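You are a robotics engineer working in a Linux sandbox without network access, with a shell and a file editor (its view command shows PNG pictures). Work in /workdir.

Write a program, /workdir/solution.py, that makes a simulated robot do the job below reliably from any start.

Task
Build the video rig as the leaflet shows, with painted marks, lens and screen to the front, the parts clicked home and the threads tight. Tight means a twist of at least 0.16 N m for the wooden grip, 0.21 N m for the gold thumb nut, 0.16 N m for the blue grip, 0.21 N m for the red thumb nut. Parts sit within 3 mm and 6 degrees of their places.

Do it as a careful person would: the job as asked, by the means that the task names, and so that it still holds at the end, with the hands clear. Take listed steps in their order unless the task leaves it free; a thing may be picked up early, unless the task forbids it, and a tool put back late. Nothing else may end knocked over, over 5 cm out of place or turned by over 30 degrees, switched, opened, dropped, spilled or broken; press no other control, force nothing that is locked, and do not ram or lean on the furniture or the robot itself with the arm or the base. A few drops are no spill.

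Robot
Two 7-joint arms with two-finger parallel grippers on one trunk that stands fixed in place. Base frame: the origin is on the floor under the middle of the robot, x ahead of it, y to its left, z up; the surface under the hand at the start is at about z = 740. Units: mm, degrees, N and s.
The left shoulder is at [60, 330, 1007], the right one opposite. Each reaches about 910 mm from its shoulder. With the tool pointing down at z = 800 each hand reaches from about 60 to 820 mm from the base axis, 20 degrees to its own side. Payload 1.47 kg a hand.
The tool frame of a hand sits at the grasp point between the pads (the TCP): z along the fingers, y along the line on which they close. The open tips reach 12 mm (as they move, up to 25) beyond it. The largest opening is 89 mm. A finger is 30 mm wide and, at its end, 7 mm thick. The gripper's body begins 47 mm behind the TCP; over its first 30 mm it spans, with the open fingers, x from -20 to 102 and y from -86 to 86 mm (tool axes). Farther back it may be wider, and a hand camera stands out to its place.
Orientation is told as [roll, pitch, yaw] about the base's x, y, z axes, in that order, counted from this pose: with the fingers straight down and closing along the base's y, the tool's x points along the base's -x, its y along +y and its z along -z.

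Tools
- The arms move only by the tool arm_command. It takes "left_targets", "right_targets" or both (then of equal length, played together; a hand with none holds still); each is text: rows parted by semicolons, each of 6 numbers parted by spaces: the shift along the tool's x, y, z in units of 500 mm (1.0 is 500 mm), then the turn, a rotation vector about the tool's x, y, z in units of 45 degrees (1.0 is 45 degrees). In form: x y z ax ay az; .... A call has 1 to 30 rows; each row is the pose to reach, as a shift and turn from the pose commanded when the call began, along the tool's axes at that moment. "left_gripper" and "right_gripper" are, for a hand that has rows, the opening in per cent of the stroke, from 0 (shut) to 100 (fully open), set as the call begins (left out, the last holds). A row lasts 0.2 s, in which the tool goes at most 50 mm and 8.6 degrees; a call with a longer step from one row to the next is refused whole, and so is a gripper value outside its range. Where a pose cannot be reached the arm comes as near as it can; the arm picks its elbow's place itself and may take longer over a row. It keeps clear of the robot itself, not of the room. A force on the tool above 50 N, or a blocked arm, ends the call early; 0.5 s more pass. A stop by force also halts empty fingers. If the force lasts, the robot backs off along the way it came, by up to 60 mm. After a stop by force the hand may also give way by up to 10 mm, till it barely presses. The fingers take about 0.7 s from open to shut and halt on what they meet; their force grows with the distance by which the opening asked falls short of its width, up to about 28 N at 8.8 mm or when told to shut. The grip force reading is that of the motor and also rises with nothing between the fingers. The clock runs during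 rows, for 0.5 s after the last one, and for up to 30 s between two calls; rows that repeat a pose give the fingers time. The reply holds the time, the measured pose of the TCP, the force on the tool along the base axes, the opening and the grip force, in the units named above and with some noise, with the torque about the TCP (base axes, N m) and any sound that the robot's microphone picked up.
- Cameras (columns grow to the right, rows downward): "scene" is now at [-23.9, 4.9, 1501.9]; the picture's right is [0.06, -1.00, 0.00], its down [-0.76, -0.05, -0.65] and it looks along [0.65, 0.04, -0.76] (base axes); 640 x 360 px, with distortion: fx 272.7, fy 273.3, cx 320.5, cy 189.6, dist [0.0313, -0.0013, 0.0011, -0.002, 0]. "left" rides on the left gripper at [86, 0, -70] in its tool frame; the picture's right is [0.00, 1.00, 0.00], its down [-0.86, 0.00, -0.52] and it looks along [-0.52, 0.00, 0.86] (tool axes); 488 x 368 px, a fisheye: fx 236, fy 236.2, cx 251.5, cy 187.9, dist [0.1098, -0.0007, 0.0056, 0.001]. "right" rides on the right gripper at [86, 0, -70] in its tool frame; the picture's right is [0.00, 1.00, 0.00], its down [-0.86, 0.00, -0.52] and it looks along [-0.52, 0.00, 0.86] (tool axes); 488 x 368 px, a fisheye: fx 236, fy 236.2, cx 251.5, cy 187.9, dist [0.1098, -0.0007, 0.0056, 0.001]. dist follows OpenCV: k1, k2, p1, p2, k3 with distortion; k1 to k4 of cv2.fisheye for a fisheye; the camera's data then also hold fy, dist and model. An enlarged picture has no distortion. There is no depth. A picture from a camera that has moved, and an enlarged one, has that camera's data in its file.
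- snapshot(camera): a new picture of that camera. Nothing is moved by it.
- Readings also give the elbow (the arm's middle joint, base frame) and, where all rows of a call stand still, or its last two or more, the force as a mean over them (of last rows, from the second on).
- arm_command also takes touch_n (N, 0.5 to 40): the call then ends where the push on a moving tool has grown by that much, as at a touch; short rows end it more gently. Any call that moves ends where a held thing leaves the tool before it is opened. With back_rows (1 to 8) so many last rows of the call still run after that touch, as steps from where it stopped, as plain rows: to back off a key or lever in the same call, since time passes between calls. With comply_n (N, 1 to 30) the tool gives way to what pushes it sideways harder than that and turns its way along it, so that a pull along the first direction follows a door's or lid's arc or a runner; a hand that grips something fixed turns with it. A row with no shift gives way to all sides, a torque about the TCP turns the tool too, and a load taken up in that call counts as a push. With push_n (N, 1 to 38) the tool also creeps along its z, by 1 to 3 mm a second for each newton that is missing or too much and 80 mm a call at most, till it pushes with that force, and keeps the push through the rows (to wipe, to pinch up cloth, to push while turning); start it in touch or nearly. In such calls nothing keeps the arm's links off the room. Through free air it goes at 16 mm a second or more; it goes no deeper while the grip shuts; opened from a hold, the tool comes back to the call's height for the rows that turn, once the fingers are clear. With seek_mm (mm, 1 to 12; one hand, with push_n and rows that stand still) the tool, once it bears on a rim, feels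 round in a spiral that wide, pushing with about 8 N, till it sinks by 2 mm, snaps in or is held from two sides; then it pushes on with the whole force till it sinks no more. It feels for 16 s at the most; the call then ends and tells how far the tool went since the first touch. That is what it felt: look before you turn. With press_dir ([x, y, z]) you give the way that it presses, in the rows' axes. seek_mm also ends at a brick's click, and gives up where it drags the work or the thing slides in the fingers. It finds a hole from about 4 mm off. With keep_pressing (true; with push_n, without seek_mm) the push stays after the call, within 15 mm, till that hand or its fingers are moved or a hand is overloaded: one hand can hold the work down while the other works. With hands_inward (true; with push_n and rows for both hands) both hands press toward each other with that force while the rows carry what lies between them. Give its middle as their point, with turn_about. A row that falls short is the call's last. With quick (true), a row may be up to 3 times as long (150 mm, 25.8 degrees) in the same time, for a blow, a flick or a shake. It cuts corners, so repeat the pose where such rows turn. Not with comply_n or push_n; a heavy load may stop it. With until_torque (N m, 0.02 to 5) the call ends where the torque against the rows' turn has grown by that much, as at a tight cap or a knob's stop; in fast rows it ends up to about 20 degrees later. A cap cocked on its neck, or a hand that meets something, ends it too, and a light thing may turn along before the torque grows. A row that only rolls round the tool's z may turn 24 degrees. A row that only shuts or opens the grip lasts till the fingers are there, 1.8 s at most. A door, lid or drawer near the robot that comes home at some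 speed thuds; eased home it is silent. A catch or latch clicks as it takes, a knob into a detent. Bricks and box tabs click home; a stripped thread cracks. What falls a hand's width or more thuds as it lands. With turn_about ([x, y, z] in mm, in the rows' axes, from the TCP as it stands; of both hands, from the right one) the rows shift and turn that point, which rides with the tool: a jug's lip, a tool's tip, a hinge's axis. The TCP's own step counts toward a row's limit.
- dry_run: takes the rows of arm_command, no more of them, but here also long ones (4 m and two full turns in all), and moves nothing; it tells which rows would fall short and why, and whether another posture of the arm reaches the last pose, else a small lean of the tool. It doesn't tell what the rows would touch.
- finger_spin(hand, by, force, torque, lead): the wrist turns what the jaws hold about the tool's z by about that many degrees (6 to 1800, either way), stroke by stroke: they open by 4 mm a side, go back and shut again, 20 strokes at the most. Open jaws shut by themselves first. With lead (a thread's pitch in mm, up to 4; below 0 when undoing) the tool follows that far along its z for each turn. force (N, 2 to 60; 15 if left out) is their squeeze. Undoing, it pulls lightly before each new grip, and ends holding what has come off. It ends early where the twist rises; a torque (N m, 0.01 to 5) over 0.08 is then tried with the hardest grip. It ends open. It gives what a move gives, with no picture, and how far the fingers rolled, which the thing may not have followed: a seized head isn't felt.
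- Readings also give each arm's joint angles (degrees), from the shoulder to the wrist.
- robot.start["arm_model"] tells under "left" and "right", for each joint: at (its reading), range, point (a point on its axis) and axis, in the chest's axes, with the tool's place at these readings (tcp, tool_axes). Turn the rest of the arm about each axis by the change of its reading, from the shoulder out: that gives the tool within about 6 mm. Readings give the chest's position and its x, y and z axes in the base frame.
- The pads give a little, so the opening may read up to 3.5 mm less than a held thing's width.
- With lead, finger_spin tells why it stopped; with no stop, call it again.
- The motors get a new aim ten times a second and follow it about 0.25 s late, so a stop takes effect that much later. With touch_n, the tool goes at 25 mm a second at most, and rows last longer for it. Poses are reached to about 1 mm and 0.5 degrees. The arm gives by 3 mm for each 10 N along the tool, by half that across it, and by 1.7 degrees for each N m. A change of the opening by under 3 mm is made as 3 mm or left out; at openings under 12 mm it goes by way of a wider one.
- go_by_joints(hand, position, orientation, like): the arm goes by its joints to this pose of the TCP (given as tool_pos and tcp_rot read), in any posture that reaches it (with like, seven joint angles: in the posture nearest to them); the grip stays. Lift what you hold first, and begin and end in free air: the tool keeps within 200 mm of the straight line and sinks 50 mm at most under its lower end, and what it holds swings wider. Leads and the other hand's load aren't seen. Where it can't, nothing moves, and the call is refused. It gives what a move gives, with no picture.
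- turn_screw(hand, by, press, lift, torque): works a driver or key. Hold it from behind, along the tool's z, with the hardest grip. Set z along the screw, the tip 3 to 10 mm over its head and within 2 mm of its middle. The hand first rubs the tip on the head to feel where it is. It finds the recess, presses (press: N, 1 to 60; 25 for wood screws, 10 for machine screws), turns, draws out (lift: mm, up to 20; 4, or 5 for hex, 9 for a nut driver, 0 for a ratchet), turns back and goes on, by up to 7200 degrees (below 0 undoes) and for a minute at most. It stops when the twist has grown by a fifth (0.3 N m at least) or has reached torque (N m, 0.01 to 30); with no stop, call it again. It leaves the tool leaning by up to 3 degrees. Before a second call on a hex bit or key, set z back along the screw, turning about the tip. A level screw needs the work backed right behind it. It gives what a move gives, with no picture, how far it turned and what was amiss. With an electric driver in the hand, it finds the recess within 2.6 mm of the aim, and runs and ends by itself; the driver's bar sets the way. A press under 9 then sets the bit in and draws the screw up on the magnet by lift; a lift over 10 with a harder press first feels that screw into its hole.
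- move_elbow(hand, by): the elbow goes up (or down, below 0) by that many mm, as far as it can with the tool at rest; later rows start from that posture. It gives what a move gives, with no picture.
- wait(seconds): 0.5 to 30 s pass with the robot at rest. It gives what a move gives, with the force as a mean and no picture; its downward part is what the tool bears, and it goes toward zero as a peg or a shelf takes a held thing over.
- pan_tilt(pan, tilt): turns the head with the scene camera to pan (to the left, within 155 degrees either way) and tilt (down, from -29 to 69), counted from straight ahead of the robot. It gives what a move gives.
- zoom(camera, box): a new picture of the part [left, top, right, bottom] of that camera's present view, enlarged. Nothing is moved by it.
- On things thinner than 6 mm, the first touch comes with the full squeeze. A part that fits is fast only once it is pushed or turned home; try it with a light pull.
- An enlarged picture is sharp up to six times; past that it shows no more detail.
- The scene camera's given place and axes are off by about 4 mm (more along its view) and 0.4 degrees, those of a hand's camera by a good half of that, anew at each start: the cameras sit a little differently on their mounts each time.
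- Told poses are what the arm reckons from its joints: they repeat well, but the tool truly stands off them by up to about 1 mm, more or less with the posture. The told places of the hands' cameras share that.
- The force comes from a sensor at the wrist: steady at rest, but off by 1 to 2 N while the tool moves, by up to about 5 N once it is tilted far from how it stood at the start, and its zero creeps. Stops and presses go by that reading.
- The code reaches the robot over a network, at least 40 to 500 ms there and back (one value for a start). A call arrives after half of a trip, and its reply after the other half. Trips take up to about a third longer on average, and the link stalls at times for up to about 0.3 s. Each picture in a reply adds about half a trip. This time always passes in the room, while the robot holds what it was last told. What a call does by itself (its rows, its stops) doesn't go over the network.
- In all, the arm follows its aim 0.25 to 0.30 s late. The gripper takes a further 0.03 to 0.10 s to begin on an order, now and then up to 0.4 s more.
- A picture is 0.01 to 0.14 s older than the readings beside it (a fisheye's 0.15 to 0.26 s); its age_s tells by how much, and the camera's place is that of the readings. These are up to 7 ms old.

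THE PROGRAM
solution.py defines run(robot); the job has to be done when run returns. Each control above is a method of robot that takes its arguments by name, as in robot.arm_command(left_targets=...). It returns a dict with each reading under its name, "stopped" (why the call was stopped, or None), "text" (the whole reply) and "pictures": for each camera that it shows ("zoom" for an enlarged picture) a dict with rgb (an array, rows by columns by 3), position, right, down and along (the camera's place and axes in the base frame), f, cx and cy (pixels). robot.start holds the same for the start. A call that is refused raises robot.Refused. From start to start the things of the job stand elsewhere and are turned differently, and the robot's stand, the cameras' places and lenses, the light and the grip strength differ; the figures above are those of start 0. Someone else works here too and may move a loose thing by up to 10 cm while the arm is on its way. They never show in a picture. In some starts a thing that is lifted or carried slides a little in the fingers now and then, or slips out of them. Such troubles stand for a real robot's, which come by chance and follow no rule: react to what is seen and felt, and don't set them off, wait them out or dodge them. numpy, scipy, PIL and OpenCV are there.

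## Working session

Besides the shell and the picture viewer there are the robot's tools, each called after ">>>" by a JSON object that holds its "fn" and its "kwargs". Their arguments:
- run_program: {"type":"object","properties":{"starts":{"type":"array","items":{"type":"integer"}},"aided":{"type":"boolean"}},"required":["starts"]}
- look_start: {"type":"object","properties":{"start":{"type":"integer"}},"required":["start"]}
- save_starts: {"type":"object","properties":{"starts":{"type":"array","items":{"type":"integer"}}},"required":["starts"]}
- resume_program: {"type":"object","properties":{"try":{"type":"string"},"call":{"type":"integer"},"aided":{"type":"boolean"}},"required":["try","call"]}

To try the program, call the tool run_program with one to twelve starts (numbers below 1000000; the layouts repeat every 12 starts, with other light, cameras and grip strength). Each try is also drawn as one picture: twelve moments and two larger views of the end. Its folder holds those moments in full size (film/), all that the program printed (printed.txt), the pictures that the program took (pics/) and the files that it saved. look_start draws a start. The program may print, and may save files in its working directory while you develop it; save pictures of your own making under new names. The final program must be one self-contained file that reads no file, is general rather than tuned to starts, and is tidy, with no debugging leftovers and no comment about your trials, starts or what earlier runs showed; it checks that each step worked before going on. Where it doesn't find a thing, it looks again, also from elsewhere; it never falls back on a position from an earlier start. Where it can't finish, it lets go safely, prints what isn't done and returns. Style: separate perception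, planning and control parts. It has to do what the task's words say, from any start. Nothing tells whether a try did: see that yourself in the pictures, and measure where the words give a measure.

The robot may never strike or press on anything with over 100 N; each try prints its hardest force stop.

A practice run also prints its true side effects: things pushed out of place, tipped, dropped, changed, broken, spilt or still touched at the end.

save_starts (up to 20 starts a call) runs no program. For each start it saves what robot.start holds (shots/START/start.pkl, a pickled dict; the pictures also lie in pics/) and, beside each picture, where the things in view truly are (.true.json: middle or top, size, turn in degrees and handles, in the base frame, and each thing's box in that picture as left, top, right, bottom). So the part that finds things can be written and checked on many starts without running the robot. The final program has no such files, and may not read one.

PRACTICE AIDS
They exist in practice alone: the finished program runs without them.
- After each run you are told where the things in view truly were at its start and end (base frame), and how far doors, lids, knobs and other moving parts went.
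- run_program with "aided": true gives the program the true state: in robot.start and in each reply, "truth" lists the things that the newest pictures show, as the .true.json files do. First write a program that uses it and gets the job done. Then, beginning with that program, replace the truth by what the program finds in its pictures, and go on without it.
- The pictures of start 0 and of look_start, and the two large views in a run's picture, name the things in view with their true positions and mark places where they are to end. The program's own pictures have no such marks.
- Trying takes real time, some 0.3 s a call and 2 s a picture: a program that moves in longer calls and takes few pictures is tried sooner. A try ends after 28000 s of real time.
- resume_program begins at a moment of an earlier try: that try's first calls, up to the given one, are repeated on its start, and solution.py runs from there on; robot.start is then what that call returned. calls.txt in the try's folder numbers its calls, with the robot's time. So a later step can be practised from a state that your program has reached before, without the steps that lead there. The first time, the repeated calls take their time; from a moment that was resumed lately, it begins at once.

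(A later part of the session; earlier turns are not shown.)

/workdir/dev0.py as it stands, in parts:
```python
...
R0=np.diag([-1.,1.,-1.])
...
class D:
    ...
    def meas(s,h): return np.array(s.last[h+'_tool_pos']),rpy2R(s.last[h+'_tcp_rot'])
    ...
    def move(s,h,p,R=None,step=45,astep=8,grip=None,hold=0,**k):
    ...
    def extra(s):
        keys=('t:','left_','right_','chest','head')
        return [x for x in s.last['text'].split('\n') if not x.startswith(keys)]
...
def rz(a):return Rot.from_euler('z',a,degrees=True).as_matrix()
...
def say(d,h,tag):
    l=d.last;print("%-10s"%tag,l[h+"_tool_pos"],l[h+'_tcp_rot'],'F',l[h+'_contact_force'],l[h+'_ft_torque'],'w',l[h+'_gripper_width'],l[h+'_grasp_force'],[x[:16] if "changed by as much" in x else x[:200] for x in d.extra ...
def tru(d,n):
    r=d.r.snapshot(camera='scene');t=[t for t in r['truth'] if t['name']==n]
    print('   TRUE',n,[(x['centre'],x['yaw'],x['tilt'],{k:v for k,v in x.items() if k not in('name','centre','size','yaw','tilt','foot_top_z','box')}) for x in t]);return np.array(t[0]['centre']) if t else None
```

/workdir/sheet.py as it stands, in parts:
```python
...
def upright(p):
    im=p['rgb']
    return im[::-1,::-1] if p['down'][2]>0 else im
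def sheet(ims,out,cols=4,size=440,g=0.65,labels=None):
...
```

```bash
cd /workdir; tail -2 runs/009_start0/calls.txt; cat > solution.py <<'EOF'
import sys; sys.path.insert(0,'/workdir')
from dev0 import *
def run(robot):
    d=D(robot);h='right'
    for k in range(4):
        d.last=robot.finger_spin(hand=h,by=720,force=20,torque=0.3,lead=1.27);say(d,h,'spin');d.cmd[h]=d.meas(h);tru(d,'blue grip')
        if 'twist' in d.last['text']:print(d.last['text'][-700:]);break
    tru(d,'rig base plate')
    d.move(h,d.cmd[h][0],grip=0,hold=4);say(d,h,'shut')
    for k in range(6):
        p,Q=d.cmd[h];d.move(h,p,rz(-2)@Q,astep=1,hold=3);say(d,h,'turn')
    tru(d,'rig base plate');tru(d,'blue grip')
EOF
```

```text
86 183.8 s snapshot
87 185.7 s arm_command
```

>>> {"fn": "resume_program", "kwargs": {"try": "009_start0", "call": 86, "aided": true}}

```text
start 0: the program ran to its end; ended at 310 s after 14 calls; force stops 0; side effects: rig rubber is still touched; picture: runs/010_start0/film.png
truly, at the start (base frame, mm): rig base plate middle [695.0, 30.0, 760.0], turned -90.0 degrees; yellow filter middle [780.0, 380.0, 794.0], turned -90.0 degrees; purple filter middle [780.0, 270.0, 794.0], turned -90.0 degrees; lens hood middle [486.0, 397.0, 786.0], turned 67.0 degrees; top bar middle [525.0, 30.0, 759.0], turned -90.0 degrees; white diffuser middle [780.0, -345.0, 779.0], turned -90.0 degrees; release plate middle [600.0, 200.0, 758.0], turned -90.0 degrees; white camera middle [670.0, 255.0, 791.0], turned -90.0 degrees; orange battery middle [601.0, 404.0, 755.0], turned 99.0 degrees; memory card middle [540.0, 280.0, 764.0], turned -90.0 degrees; bubble level middle [404.0, 264.0, 751.0], turned 101.0 degrees; filter holder middle [717.0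, 389.0, 774.0], turned -86.0 degrees; wooden grip middle [780.0, -140.0, 821.0], turned -90.0 degrees; gold thumb nut middle [634.0, -222.0, 755.0], turned 169.0 degrees; blue grip middle [705.0, -140.0, 821.0], turned -90.0 degrees; red thumb nut middle [421.0, -131.0, 747.0], turned -100.0 degrees
truly, at the end (base frame, mm): rig base plate middle [638.0, 26.0, 760.0], turned -92.0 degrees; yellow filter middle [780.0, 380.0, 794.0], turned -90.0 degrees; purple filter middle [780.0, 270.0, 794.0], turned -90.0 degrees; lens hood middle [488.0, 397.0, 786.0], turned 66.0 degrees; top bar middle [525.0, 30.0, 759.0], turned -90.0 degrees; white diffuser middle [780.0, -345.0, 779.0], turned -90.0 degrees; release plate middle [683.0, 25.0, 771.0], turned -92.0 degrees; white camera middle [663.0, 56.0, 819.0], turned -92.0 degrees; orange battery middle [601.0, 404.0, 755.0], turned 99.0 degrees; memory card middle [540.0, 280.0, 764.0], turned -90.0 degrees; bubble level middle [404.0, 264.0, 751.0], turned 101.0 degrees; filter holder middle [717.0, 389.0, 774.0], turned -86.0 degrees; wooden grip middle [780.0, -140.0, 821.0], turned -90.0 degrees; gold thumb nut middle [634.0, -222.0, 755.0], turned 169.0 degrees; blue grip middle [679.0, -72.0, 834.0], turned -92.0 degrees; red thumb nut middle [421.0, -131.0, 747.0], turned -100.0 degrees
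spin       [680.5, -71.9, 881.4] [1.5, 1.2, 45.3] F [0.1, 0.0, -0.4] [-0.01, 0.01, 0.0] w 45.1 0.2 ['fingers rolled: 720.0', 'strokes: 5']
   TRUE blue grip [([680.0, -72.0, 836.0], 134.0, 0, {})]
spin       [680.1, -72.3, 880.0] [-0.1, -1.7, 171.4] F [0.2, 0.0, -0.5] [0.01, 0.03, 0.02] w 44.8 0.1 ['fingers rolled: 575.0', 'strokes: 6', 'stopped: the twist at the wrist rose to the torque asked for']
   TRUE blue grip [([679.0, -72.0, 834.0], -89.0, 0, {})]
ipper_width: 53.7
left_grasp_force: 0.1
left_joint angles: [61.5, -71.8, -51.8, 119.3, -52.5, 111.2, -165.7]
left_elbow: [-31.9, 586.0, 1129.0]
right_tool_pos: [680.1, -72.3, 880.0]
right_tcp_rot: [-0.1, -1.7, 171.4]
right_contact_force: [0.2, 0.0, -0.5]
right_mean force: [0.17, -0.03, -0.42]
right_ft_torque: [0.01, 0.03, 0.02]
right_gripper_width: 44.8
right_grasp_force: 0.1
right_joint angles: [21.1, 47.9, 1.9, 60.8, -0.4, 72.8, 31.2]
right_elbow: [295.1, -236.9, 1165.0]
chest position: [-0.0, -0.0, 1007.1]
chest axes: [[1.0, 0.0, 0.0], [0.0, 1.0, 0.0], [0.0, 0.0, 1.0]]
head pan, tilt: [3.6, 49.5]
fingers rolled: 575.0
strokes: 6
stopped: the twist at the wrist rose to the torque asked for
   TRUE rig base plate [([638.0, 26.0, 760.0], -92.0, 0, {})]
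shut       [680.1, -72.2, 880.0] [-0.2, -1.7, 171.4] F [0.2, 0.2, -0.5] [0.04, 0.02, 0.02] w 29.7 28.1 []
turn       [680.1, -72.2, 880.0] [-0.2, -1.7, 170.0] F [0.1, -0.4, -0.1] [0.04, 0.0, 0.28] w 29.7 27.5 []
turn       [680.1, -72.2, 880.0] [-0.1, -1.7, 168.2] F [0.4, -0.6, -0.2] [0.04, 0.01, 0.47] w 29.7 28.5 []
turn       [680.1, -72.2, 880.0] [-0.1, -1.6, 166.4] F [0.3, -0.6, -0.3] [0.02, -0.01, 0.51] w 29.2 27.8 []
turn       [680.2, -72.3, 880.0] [-0.1, -1.6, 164.5] F [0.1, -0.7, -0.1] [0.03, -0.02, 0.64] w 29.7 27.5 []
turn       [680.2, -72.3, 880.0] [-0.1, -1.6, 162.5] F [0.4, -0.7, -0.2] [0.03, 0.01, 0.65] w 29.7 27.7 []
turn       [680.0, -72.3, 880.0] [-0.1, -1.6, 160.5] F [-0.5, -0.6, -0.1] [0.03, 0.02, 0.59] w 30.0 28.1 []
   TRUE rig base plate [([638.0, 26.0, 760.0], -92.0, 0, {})]
   TRUE blue grip [([679.0, -72.0, 834.0], -92.0, 0, {})]
```

```bash
cd /workdir
cat > solution.py <<'EOF'
import sys; sys.path.insert(0,'/workdir')
from dev0 import *
def run(robot):
    d=D(robot);h='left';R=rz(180)@R0;d.cmd[h]=(d.cmd[h][0],R)
    def goto(p):
        p=np.array(p,float);d.move(h,p,R,hold=2);d.move(h,d.cmd[h][0]+p-d.meas(h)[0],R,hold=2)
    def f(tag):
        l=d.last;print(tag,l[h+'_tool_pos'],l[h+'_tcp_rot'],l.get(h+'_mean force',l[h+'_contact_force']),l[h+'_ft_torque'],[x[:60] for x in d.extra() if 'heard' in x or 'went' in x])
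    goto([682,32,860])
    for dx,dy in((3,0),(-2,0),(0,2),(0,-1.2)):
        goto([682+dx,32+dy,796])
        d.move(h,d.cmd[h][0]-[0,0,4.5],step=1,hold=2);f('off %s %s'%(dx,dy))
        d.move(h,d.cmd[h][0]-[0,0,1],step=1,hold=2);f('   +1')
        d.move(h,d.cmd[h][0]*[1,1,0]+[0,0,797],step=4)
    goto([683.5,32,795]);d.move(h,d.cmd[h][0],hold=10,push_n=5,comply_n=1);f('comply');d.cmd[h]=d.meas(h)
    for k in range(12):
        d.move(h,d.cmd[h][0]-[0,0,.8],step=1,hold=2);f('down %.1f'%d.cmd[h][0][2])
    tru(d,'release plate');tru(d,'rig base plate')
    for k in range(7):
        d.move(h,d.cmd[h][0]+[0,0,1.5],step=1,hold=2);f('up %.1f'%d.cmd[h][0][2])
EOF
```

```text
(no output)
```

>>> {"fn": "resume_program", "kwargs": {"try": "008_start0", "call": 14, "aided": true}}

```text
start 0: the program ran to its end; ended at 100 s after 46 calls; force stops 0; side effects: rig plate is still touched; picture: runs/011_start0/film.png
truly, at the start (base frame, mm): rig base plate middle [695.0, 30.0, 760.0], turned -90.0 degrees; yellow filter middle [780.0, 380.0, 794.0], turned -90.0 degrees; purple filter middle [780.0, 270.0, 794.0], turned -90.0 degrees; lens hood middle [486.0, 397.0, 786.0], turned 67.0 degrees; top bar middle [525.0, 30.0, 759.0], turned -90.0 degrees; white diffuser middle [780.0, -345.0, 779.0], turned -90.0 degrees; release plate middle [600.0, 200.0, 758.0], turned -90.0 degrees; white camera middle [670.0, 255.0, 791.0], turned -90.0 degrees; orange battery middle [601.0, 404.0, 755.0], turned 99.0 degrees; memory card middle [540.0, 280.0, 764.0], turned -90.0 degrees; bubble level middle [404.0, 264.0, 751.0], turned 101.0 degrees; filter holder middle [717.0, 389.0, 774.0], turned -86.0 degrees; wooden grip middle [780.0,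 -140.0, 821.0], turned -90.0 degrees; gold thumb nut middle [634.0, -222.0, 755.0], turned 169.0 degrees; blue grip middle [705.0, -140.0, 821.0], turned -90.0 degrees; red thumb nut middle [421.0, -131.0, 747.0], turned -100.0 degrees
truly, at the end (base frame, mm): rig base plate middle [637.0, 32.0, 760.0], turned -90.0 degrees; yellow filter middle [780.0, 380.0, 794.0], turned -90.0 degrees; purple filter middle [780.0, 270.0, 794.0], turned -90.0 degrees; lens hood middle [487.0, 397.0, 786.0], turned 67.0 degrees; top bar middle [525.0, 30.0, 759.0], turned -90.0 degrees; white diffuser middle [780.0, -345.0, 779.0], turned -90.0 degrees; release plate middle [682.0, 32.0, 772.0], turned -90.0 degrees; white camera middle [670.0, 255.0, 791.0], turned -90.0 degrees; orange battery middle [601.0, 404.0, 755.0], turned 99.0 degrees; memory card middle [540.0, 280.0, 764.0], turned -90.0 degrees; bubble level middle [404.0, 264.0, 751.0], turned 101.0 degrees; filter holder middle [717.0, 389.0, 774.0], turned -86.0 degrees; wooden grip middle [780.0, -140.0, 821.0], turned -90.0 degrees; gold thumb nut middle [634.0, -222.0, 755.0], turned 169.0 degrees; blue grip middle [705.0, -140.0, 821.0], turned -90.0 degrees; red thumb nut middle [421.0, -131.0, 747.0], turned -100.0 degrees
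32.2, 792.5] [-0.1, -0.1, -180.0] [1.08, -0.33, 1.0] [0.07, 0.06, -0.01] []
   +1 [680.9, 32.1, 792.1] [-0.1, 0.1, 180.0] [2.52, -0.46, 2.38] [0.05, 0.03, -0.03] []
off 0 2 [682.3, 33.6, 792.3] [0.0, -0.1, -180.0] [0.4, -0.51, -0.33] [0.02, 0.06, -0.02] []
   +1 [681.9, 32.9, 790.8] [0.1, -0.1, 180.0] [0.28, -1.69, 0.22] [-0.05, 0.03, -0.03] []
off 0 -1.2 [682.2, 31.2, 792.3] [0.0, -0.1, -180.0] [0.32, 0.24, 0.24] [0.01, 0.04, 0.01] []
   +1 [682.3, 31.5, 792.0] [0.0, -0.1, -180.0] [0.03, 0.91, 1.74] [-0.04, 0.07, -0.01] []
comply [682.3, 32.5, 789.7] [0.0, 0.0, -180.0] [-1.07, 0.52, 3.04] [0.02, 0.13, -0.03] []
down 788.9 [682.2, 32.7, 789.6] [0.0, 0.1, -180.0] [0.57, -0.57, 5.03] [0.01, 0.12, -0.01] []
down 788.1 [682.2, 32.6, 789.6] [0.0, 0.1, -180.0] [-1.02, 0.93, 6.72] [0.04, 0.16, -0.03] []
down 787.3 [682.2, 32.5, 789.6] [0.0, 0.1, -180.0] [-0.94, 0.89, 6.74] [0.04, 0.15, -0.04] []
down 786.5 [682.3, 32.5, 789.6] [0.0, 0.1, 180.0] [-0.98, 0.11, 7.76] [0.04, 0.15, -0.04] []
down 785.7 [682.3, 32.5, 789.6] [0.1, 0.1, 180.0] [-1.9, 0.56, 9.2] [0.05, 0.16, -0.03] []
down 784.9 [682.3, 32.5, 789.6] [0.1, 0.1, 180.0] [-2.78, 1.04, 10.62] [0.02, 0.22, -0.04] []
down 784.1 [682.3, 32.5, 789.5] [0.1, 0.1, 180.0] [-3.38, 1.32, 11.57] [0.07, 0.2, -0.04] []
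down 783.3 [682.3, 32.4, 789.5] [0.1, 0.1, 180.0] [-3.54, 1.38, 11.97] [0.07, 0.23, -0.04] []
down 782.5 [682.3, 32.4, 789.5] [0.1, 0.1, 180.0] [-4.52, 1.81, 13.41] [0.08, 0.24, -0.05] []
down 781.7 [682.4, 32.3, 789.5] [0.1, 0.1, 180.0] [-5.49, 2.24, 14.78] [0.1, 0.25, -0.05] []
down 780.9 [682.4, 32.3, 789.5] [0.1, 0.2, 180.0] [-6.37, 2.72, 16.09] [0.09, 0.25, -0.05] []
down 780.1 [682.4, 32.2, 789.5] [0.1, 0.2, 180.0] [-6.2, 2.62, 16.05] [0.1, 0.27, -0.04] []
   TRUE release plate [([683.0, 32.0, 772.0], -90.0, 0, {})]
   TRUE rig base plate [([637.0, 32.0, 760.0], -90.0, 0, {})]
up 781.6 [682.5, 32.1, 789.5] [0.1, 0.1, 180.0] [-5.44, 2.29, 14.69] [0.1, 0.27, -0.04] []
up 783.1 [682.5, 32.1, 789.5] [0.0, 0.1, 180.0] [-4.69, 1.87, 13.29] [0.09, 0.24, -0.04] []
up 784.6 [682.5, 32.1, 789.5] [0.0, 0.1, 180.0] [-3.01, 1.03, 10.54] [0.07, 0.2, -0.04] []
up 786.1 [682.6, 32.1, 789.5] [0.0, 0.1, 180.0] [-2.2, 0.67, 9.07] [0.05, 0.14, -0.05] []
up 787.6 [682.5, 32.1, 789.6] [0.1, 0.1, -180.0] [-0.61, -0.09, 6.35] [0.0, 0.12, -0.02] []
up 789.1 [682.5, 32.2, 789.6] [0.1, 0.1, -180.0] [0.29, -0.5, 4.9] [0.01, 0.1, -0.01] []
up 790.6 [682.1, 32.7, 789.6] [0.0, 0.0, -180.0] [0.9, -0.61, 2.85] [-0.01, 0.07, -0.01] []
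```

```bash
cd /workdir
cat sheet.py; python3 -c "
import pickle,sheet
S=pickle.load(open('s5.pkl','rb'))
import collections
d=collections.OrderedDict()
for i,p in enumerate(S):d.setdefault(p['tag'],[]).append(i)
print(dict(d))
I=[]
for t,ix in d.items():
    p=S[ix[1 if len(ix)>1 else 0]];I.append(p['rgb'][::-1,::-1] if p['down'][2]>0 else p['rgb'])
sheet.sheet(I,'v/a.png',size=320,cols=6)
S=pickle.load(open('s2.pkl','rb'))
d=collections.OrderedDict()
for i,p in enumerate(S):d.setdefault(p['tag'],[]).append(i)
print(dict(d))
"
```

```text
import pickle,numpy as np,cv2,sys
def upright(p):
    im=p['rgb']
    return im[::-1,::-1] if p['down'][2]>0 else im
def sheet(ims,out,cols=4,size=440,g=0.65,labels=None):
    o=[]
    for k,im in enumerate(ims):
        s=size/max(im.shape[:2]);im=cv2.resize(np.ascontiguousarray(im),None,fx=s,fy=s,interpolation=cv2.INTER_AREA if s<1 else cv2.INTER_CUBIC)
        c=np.zeros((size,size,3),np.uint8);c[:im.shape[0],:im.shape[1]]=(255*(im/255.)**g).astype(np.uint8)[:size,:size]
        if labels:cv2.putText(c,str(labels[k]),(4,16),0,.5,(255,255,0),1)
        o.append(c)
    while len(o)%cols:o.append(o[0]*0)
    cv2.imwrite(out,np.vstack([np.hstack(o[i:i+cols]) for i in range(0,len(o),cols)])[...,::-1])
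if __name__=='__main__':
    S=pickle.load(open(sys.argv[1],'rb'));idx=[i for i,p in enumerate(S) if p['tag'] in sys.argv[3:]]
    sheet([upright(S[i]) for i in idx],sys.argv[2],labels=[f"{i} {S[i]['tag']}" for i in idx])
{'base': [0, 1, 2, 3, 4, 5, 42, 43, 44, 45, 46], 'camera': [6, 7, 8, 9], 'release': [10, 11, 12, 13], 'yellow': [14, 15, 16, 17], 'card': [18, 19, 20, 21], 'level': [22, 23, 24, 25], 'hood': [26, 27, 28, 29], 'holder': [30, 31, 32, 33], 'orange': [34, 35, 36, 37], 'bar': [38, 39, 40, 41], 'light': [47, 48, 49, 50], 'diffuser': [51, 52, 53, 54], 'monitor': [55, 56, 57, 58], 'teal': [59, 60, 61, 62], 'gold': [63, 64, 65], 'mount': [66, 67, 68, 69], 'mic': [70, 71, 72, 73], 'grip': [74, 75, 76, 77]}
{'grip-90': [0, 3, 6, 9], 'own': [1, 4, 7, 10], 'ownz': [2, 5, 8, 11], 'gripall': [12, 17, 22], 'grip-180': [13, 14, 15, 16], 'grip-135': [18, 19, 20, 21], 'rear': [23, 24, 25], 'front': [26, 27, 28], 'stud': [29, 30, 31], 'base': [32, 33, 34]}
```

View /workdir/v/a.png

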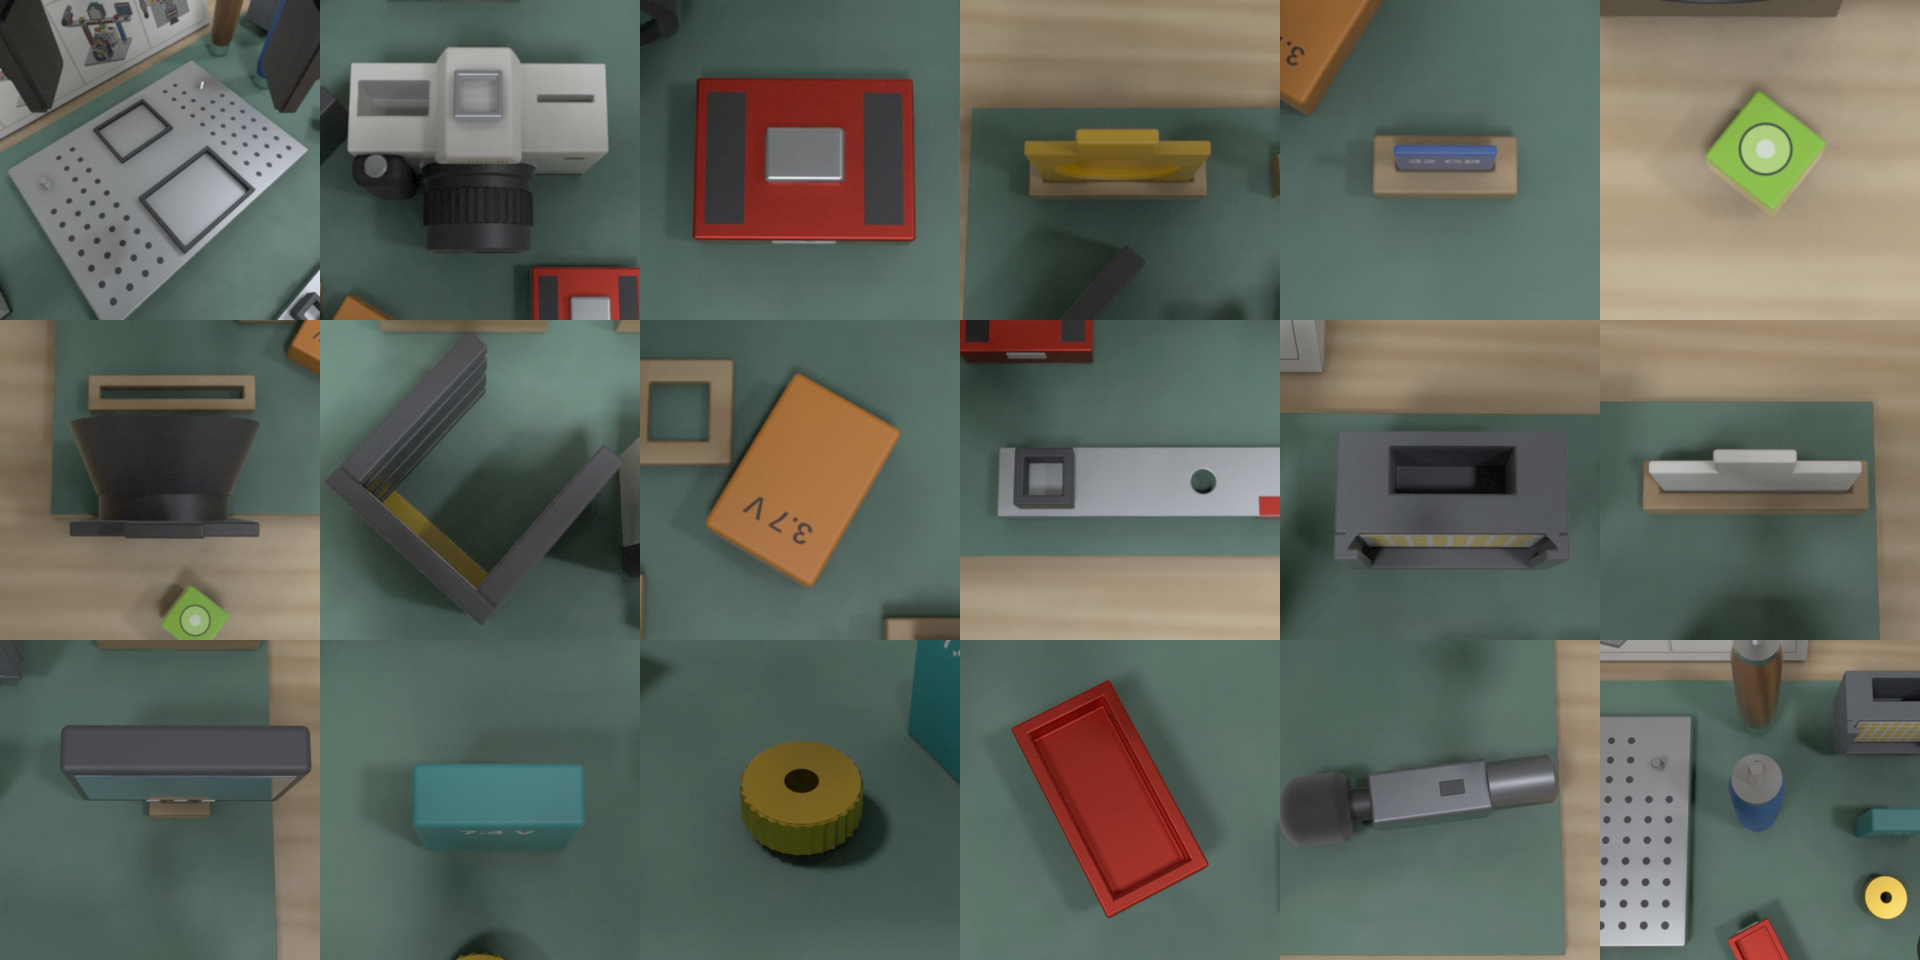

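```bash
cd /workdir; python3 -c "
import pickle,sheet
S=pickle.load(open('s5.pkl','rb'));B=pickle.load(open('runs/008_start0/shots.pkl','rb'))
ix=[6,8,9,47,49,55,57,66,68,69,70,72,74,59,18,14,26]
I=[sheet.upright(S[i]) for i in ix]+[B[0]['rgb']]
sheet.sheet(I,'v/a.png',size=320,cols=6,labels=ix+['b'],g=.5)
"
```

```text
(no output)
```

View /workdir/v/a.png

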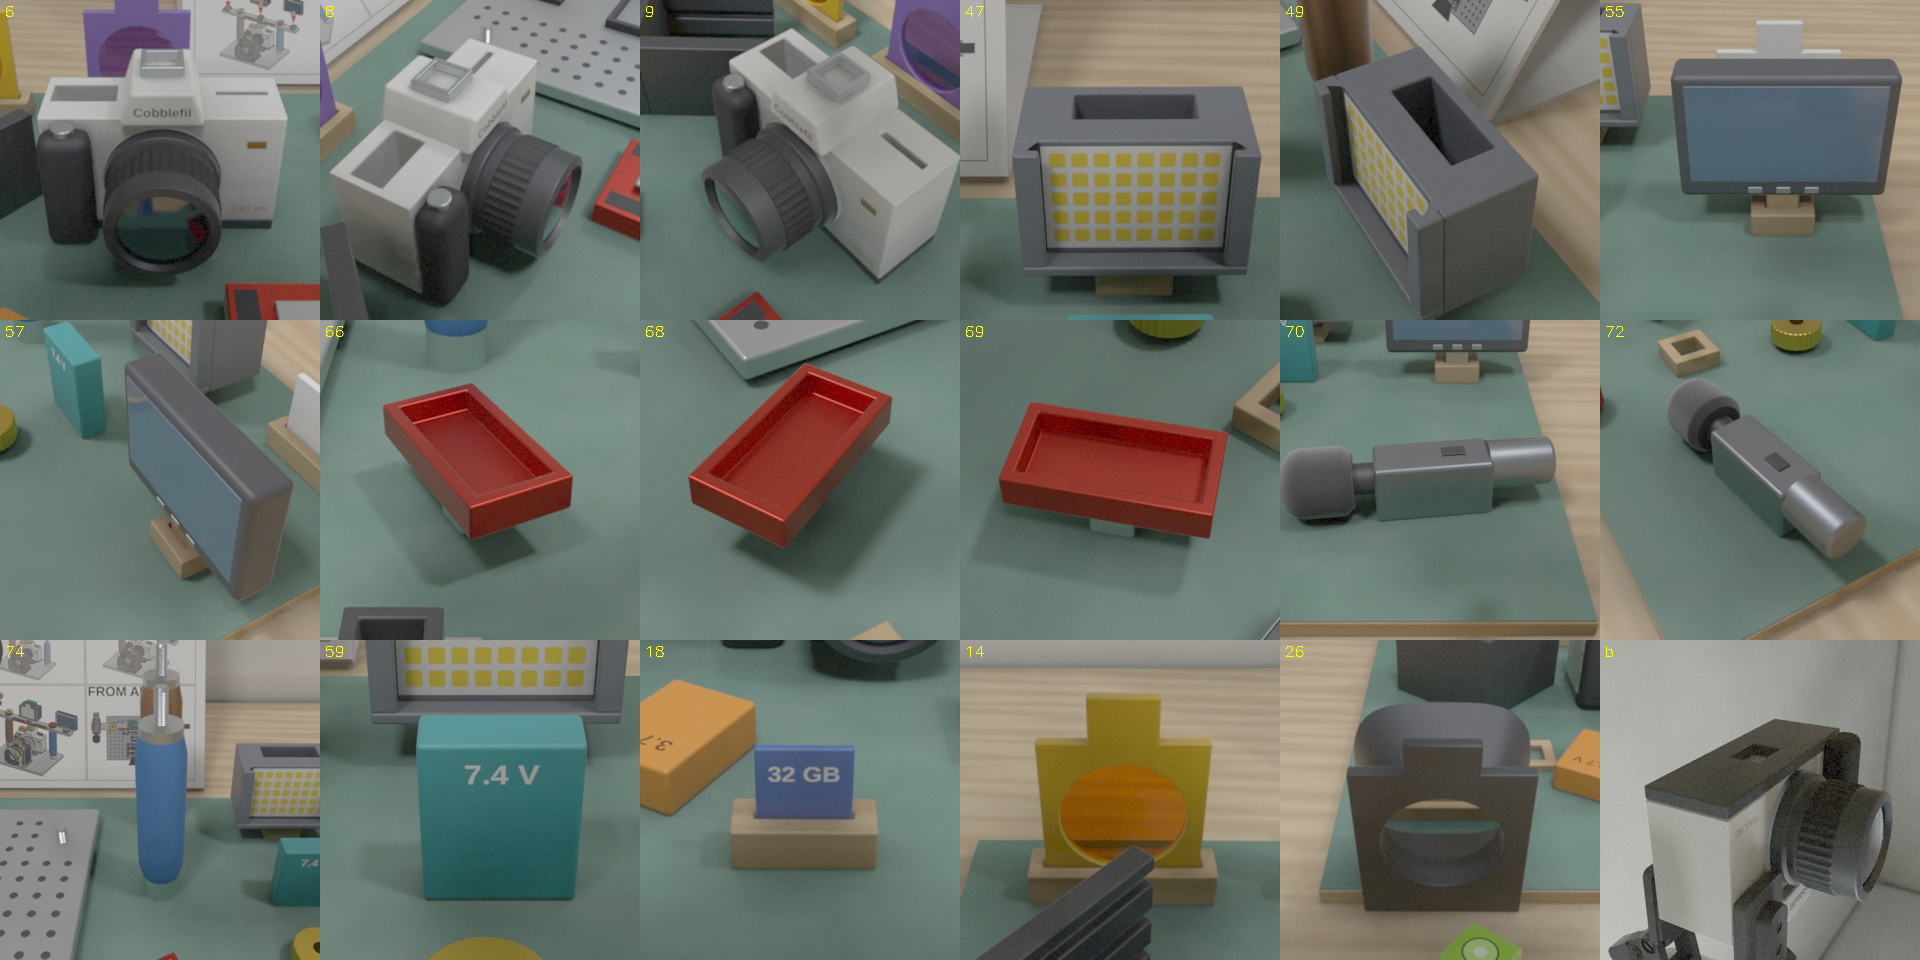

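```bash
cd /workdir; python3 -c "
import pickle,numpy as np,json
np.set_printoptions(precision=2,suppress=True,linewidth=200)
for i in range(12):
    s=pickle.load(open(f'shots/{i}/start.pkl','rb'));p=s['pictures']
    print(i,s['chest position'],np.array(s['chest axes'])[0],s['head pan, tilt'],p['scene']['position'],round(p['scene']['f']),round(p['left']['f']),round(p['right']['f']),p['left']['cx'],p['left']['cy'],s['left_tool_pos'],s['left_tcp_rot'],s['right_tool_pos'],s['right_tcp_rot'],[round(float(v['rgb'].mean())) for v in p.values()])
print(s.keys());print({k:(v if k!='rgb' else 0) for k,v in p['left'].items()})
print(json.load(open('shots/0/pics/000_scene.true.json')).__repr__()[:900])
"; ls shots/0 shots/0/pics; cat mosaic.py | head -20
```

```text
0 [-0.0, -0.0, 1007.1] [1. 0. 0.] [3.6, 49.5] [ -23.9    4.9 1501.9] 273 236 236 251.5 187.9 [447.9, 117.1, 1015.9] [0.0, 0.0, 0.0] [397.2, -237.8, 1077.4] [0.0, 0.0, 0.0] [97, 93, 77]
1 [-0.0, 0.1, 1007.2] [1. 0. 0.] [7.4, 51.1] [ -25.9    9.8 1499.6] 234 236 236 251.5 187.9 [439.1, 146.1, 1025.1] [0.0, 0.0, 0.0] [588.0, -305.4, 996.8] [0.0, 0.0, 0.0] [98, 89, 92]
2 [0.1, -0.0, 1007.1] [1. 0. 0.] [1.9, 49.9] [ -24.1    2.5 1501.4] 269 236 236 251.5 187.9 [376.3, 108.4, 1075.8] [0.0, 0.0, 0.0] [418.3, -198.4, 1024.6] [0.0, 0.0, 0.0] [96, 88, 81]
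3 [0.2, -0.1, 1007.1] [1. 0. 0.] [2.4, 49.0] [ -23.4    3.2 1502.5] 303 236 236 251.5 187.9 [408.3, 219.0, 1028.6] [0.3, -0.2, 0.1] [426.1, -181.5, 1030.4] [0.1, -0.1, 0.0] [93, 89, 73]
4 [0.0, 0.1, 1007.0] [1. 0. 0.] [4.2, 51.8] [ -26.1    5.6 1498.7] 233 236 236 251.5 187.9 [451.7, 99.0, 1001.2] [0.0, 0.0, 0.0] [395.7, -240.7, 1077.6] [0.0, 0.0, -0.1] [101, 80, 78]
5 [0.1, -0.0, 1006.9] [1. 0. 0.] [-2.6, 49.7] [ -24.    -3.6 1501.6] 227 236 236 251.5 187.9 [422.6, 188.4, 1061.3] [0.0, 0.1, 0.0] [484.7, -256.7, 1015.0] [0.0, 0.0, 0.0] [87, 82, 90]
6 [0.0, 0.0, 1007.1] [1. 0. 0.] [-3.2, 52.6] [ -26.8   -4.2 1497.8] 300 236 236 251.5 187.9 [433.9, 161.1, 1027.3] [0.0, 0.0, 0.0] [460.0, -253.0, 1004.6] [0.0, -0.1, 0.0] [93, 95, 84]
7 [0.0, 0.1, 1007.2] [1. 0. 0.] [-4.9, 51.3] [ -25.7   -6.6 1499.4] 223 236 236 251.5 187.9 [379.6, 94.7, 1089.4] [0.0, 0.1, 0.1] [390.1, -248.5, 1095.8] [0.0, 0.0, 0.1] [89, 100, 85]
8 [-0.1, -0.0, 1006.9] [1. 0. 0.] [6.7, 51.6] [ -26.3    8.9 1499. ] 257 236 236 251.5 187.9 [377.4, 104.0, 1085.7] [0.0, 0.0, 0.0] [414.3, -205.9, 1065.4] [0.0, 0.0, 0.0] [108, 99, 80]
9 [-0.1, -0.0, 1006.9] [1. 0. 0.] [23.4, 51.3] [ -31.8   30.3 1499.4] 254 236 236 251.5 187.9 [406.2, 222.3, 1078.0] [0.0, 0.0, 0.1] [431.3, -167.5, 1015.1] [0.0, 0.0, 0.1] [102, 93, 87]
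10 [0.1, -0.2, 1006.8] [1. 0. 0.] [2.3, 49.7] [ -24.     3.2 1501.6] 284 236 236 251.5 187.9 [444.4, 129.0, 990.6] [0.0, 0.0, 0.0] [416.7, -201.7, 1038.7] [-0.1, -0.1, 0.0] [101, 90, 102]
11 [-0.1, 0.1, 1007.2] [1. 0. 0.] [2.8, 49.3] [ -23.6    3.8 1502.1] 272 236 236 251.5 187.9 [444.8, 127.7, 1039.8] [0.0, 0.0, 0.0] [417.5, -200.2, 1055.9] [0.0, -0.1, 0.0] [90, 86, 74]
dict_keys(['stopped', 'text', 't', 'left_tool_pos', 'left_tcp_rot', 'left_contact_force', 'left_ft_torque', 'left_gripper_width', 'left_grasp_force', 'left_joint angles', 'left_elbow', 'right_tool_pos', 'right_tcp_rot', 'right_contact_force', 'right_ft_torque', 'right_gripper_width', 'right_grasp_force', 'right_joint angles', 'right_elbow', 'chest position', 'chest axes', 'head pan, tilt', 'pictures', 'arm_model'])
{'position': array([ 359.1,  128.6, 1110.2]), 'right': array([-0.,  1.,  0.]), 'down': array([0.86, 0.  , 0.52]), 'along': array([ 0.52,  0.  , -0.86]), 'f': 236.0, 'cx': 251.5, 'cy': 187.9, 'fy': 236.2, 'dist': array([ 0.11, -0.  ,  0.01,  0.  ]), 'model': 'fisheye', 'age_s': 0.19, 'rgb': 0}
{'time_s': 0.0, 'things': [{'name': 'rig base plate', 'centre': [695.0, 30.0, 760.0], 'size': [240.0, 170.0, 25.0], 'yaw': -90.0, 'tilt': 0, 'foot_top_z': [748.0, 773.0], 'box': [291, 154, 358, 190]}, {'name': 'yellow filter', 'centre': [780.0, 380.0, 794.0], 'size': [64.0, 5.0, 92.0], 'yaw': -90.0, 'tilt': 0, 'foot_top_z': [748.0, 840.0], 'box': [227, 133, 248, 150]}, {'name': 'purple filter', 'centre': [780.0, 270.0, 794.0], 'size': [64.0, 5.0, 92.0], 'yaw': -90.0, 'tilt': 0, 'foot_top_z': [748.0, 840.0]}, {'name': 'lens hood', 'centre': [486.0, 397.0, 786.0], 'size': [68.0, 41.0, 86.0], 'yaw': 67.0, 'tilt': 12, 'foot_top_z': [740.0, 832.0], 'box': [193, 193, 225, 219]}, {'name': 'top bar', 'centre': [525.0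, 30.0, 759.0], 'size': [360.0, 28.0, 23.0], 'yaw': -90.0, 'tilt': 0, 'foot_top_z': [748.0, 771.0], 'box': [270, 199, 377, 214]}, {'name': 'white diffuser', 'centre': [780.0, -345.0,
shots/0:
pics
start.pkl

shots/0/pics:
000_left.json
000_left.png
000_left.true.json
000_right.json
000_right.png
000_right.true.json
000_scene.json
000_scene.png
000_scene.true.json
import pickle,numpy as np,cv2,sys
from dev0 import proj
def rect(pics,y0,z=755,sc=1.0):
    xs=np.arange(960,300,-1/sc);ys=np.arange(y0+520,y0-560,-1/sc)
    X,Y=np.meshgrid(xs,ys,indexing='ij');P=np.c_[X.ravel(),Y.ravel(),np.full(X.size,z)]
    out=np.zeros(X.shape+(3,),np.uint8)
    for p in sorted(pics,key=lambda p:p['f']):
        u=proj(p,P).astype(np.float32).reshape(X.shape+(2,));h,w=p['rgb'].shape[:2]
        ok=(u[...,0]>1)&(u[...,0]<w-2)&(u[...,1]>1)&(u[...,1]<h-2)
        out[ok]=cv2.remap(p['rgb'],u[...,0],u[...,1],cv2.INTER_LINEAR)[ok]
    return out
if __name__=='__main__':
  ims=[]
  for s in range(12):
    d=pickle.load(open(f'runs/005_start{s}/survey.pkl','rb'))
    y0=[t for t in d['truth'] if t['name']=='rig base plate'][0]['centre'][1]
    im=rect(d['pics'],y0,sc=0.85); im=(255*(im/255.)**0.7).astype(np.uint8)
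    cv2.putText(im,str(s),(10,30),0,1,(255,255,0),2); ims.append(im)
  for k in range(2):
    cv2.imwrite(f'v/m{k}.png',np.vstack([np.hstack(ims[6*k+2*i:6*k+2*i+2]) for i in range(3)])[...,::-1])
```

```bash
cd /workdir; python3 -c "
import json,collections
sz={}
for i in range(12):
    for t in json.load(open(f'shots/{i}/pics/000_scene.true.json'))['things']:
        sz.setdefault(t['name'],collections.Counter())[tuple(t['size'])]+=1
for k,v in sz.items():print(k,dict(v))
"; python3 mosaic.py
```

```text
rig base plate {(240.0, 170.0, 25.0): 12}
yellow filter {(64.0, 5.0, 92.0): 12}
purple filter {(64.0, 5.0, 92.0): 12}
lens hood {(68.0, 41.0, 86.0): 12}
top bar {(360.0, 28.0, 23.0): 12}
white diffuser {(66.0, 4.0, 62.0): 12}
release plate {(56.0, 42.0, 19.0): 12}
white camera {(112.0, 84.0, 86.0): 12}
orange battery {(30.0, 15.0, 44.0): 12}
memory card {(24.0, 2.0, 32.0): 12}
bubble level {(21.0, 21.0, 22.0): 12}
filter holder {(76.0, 52.0, 78.0): 12}
wooden grip {(30.0, 30.0, 146.0): 12}
gold thumb nut {(29.0, 29.0, 15.0): 12}
blue grip {(30.0, 30.0, 146.0): 12}
red thumb nut {(29.0, 29.0, 15.0): 12}
```

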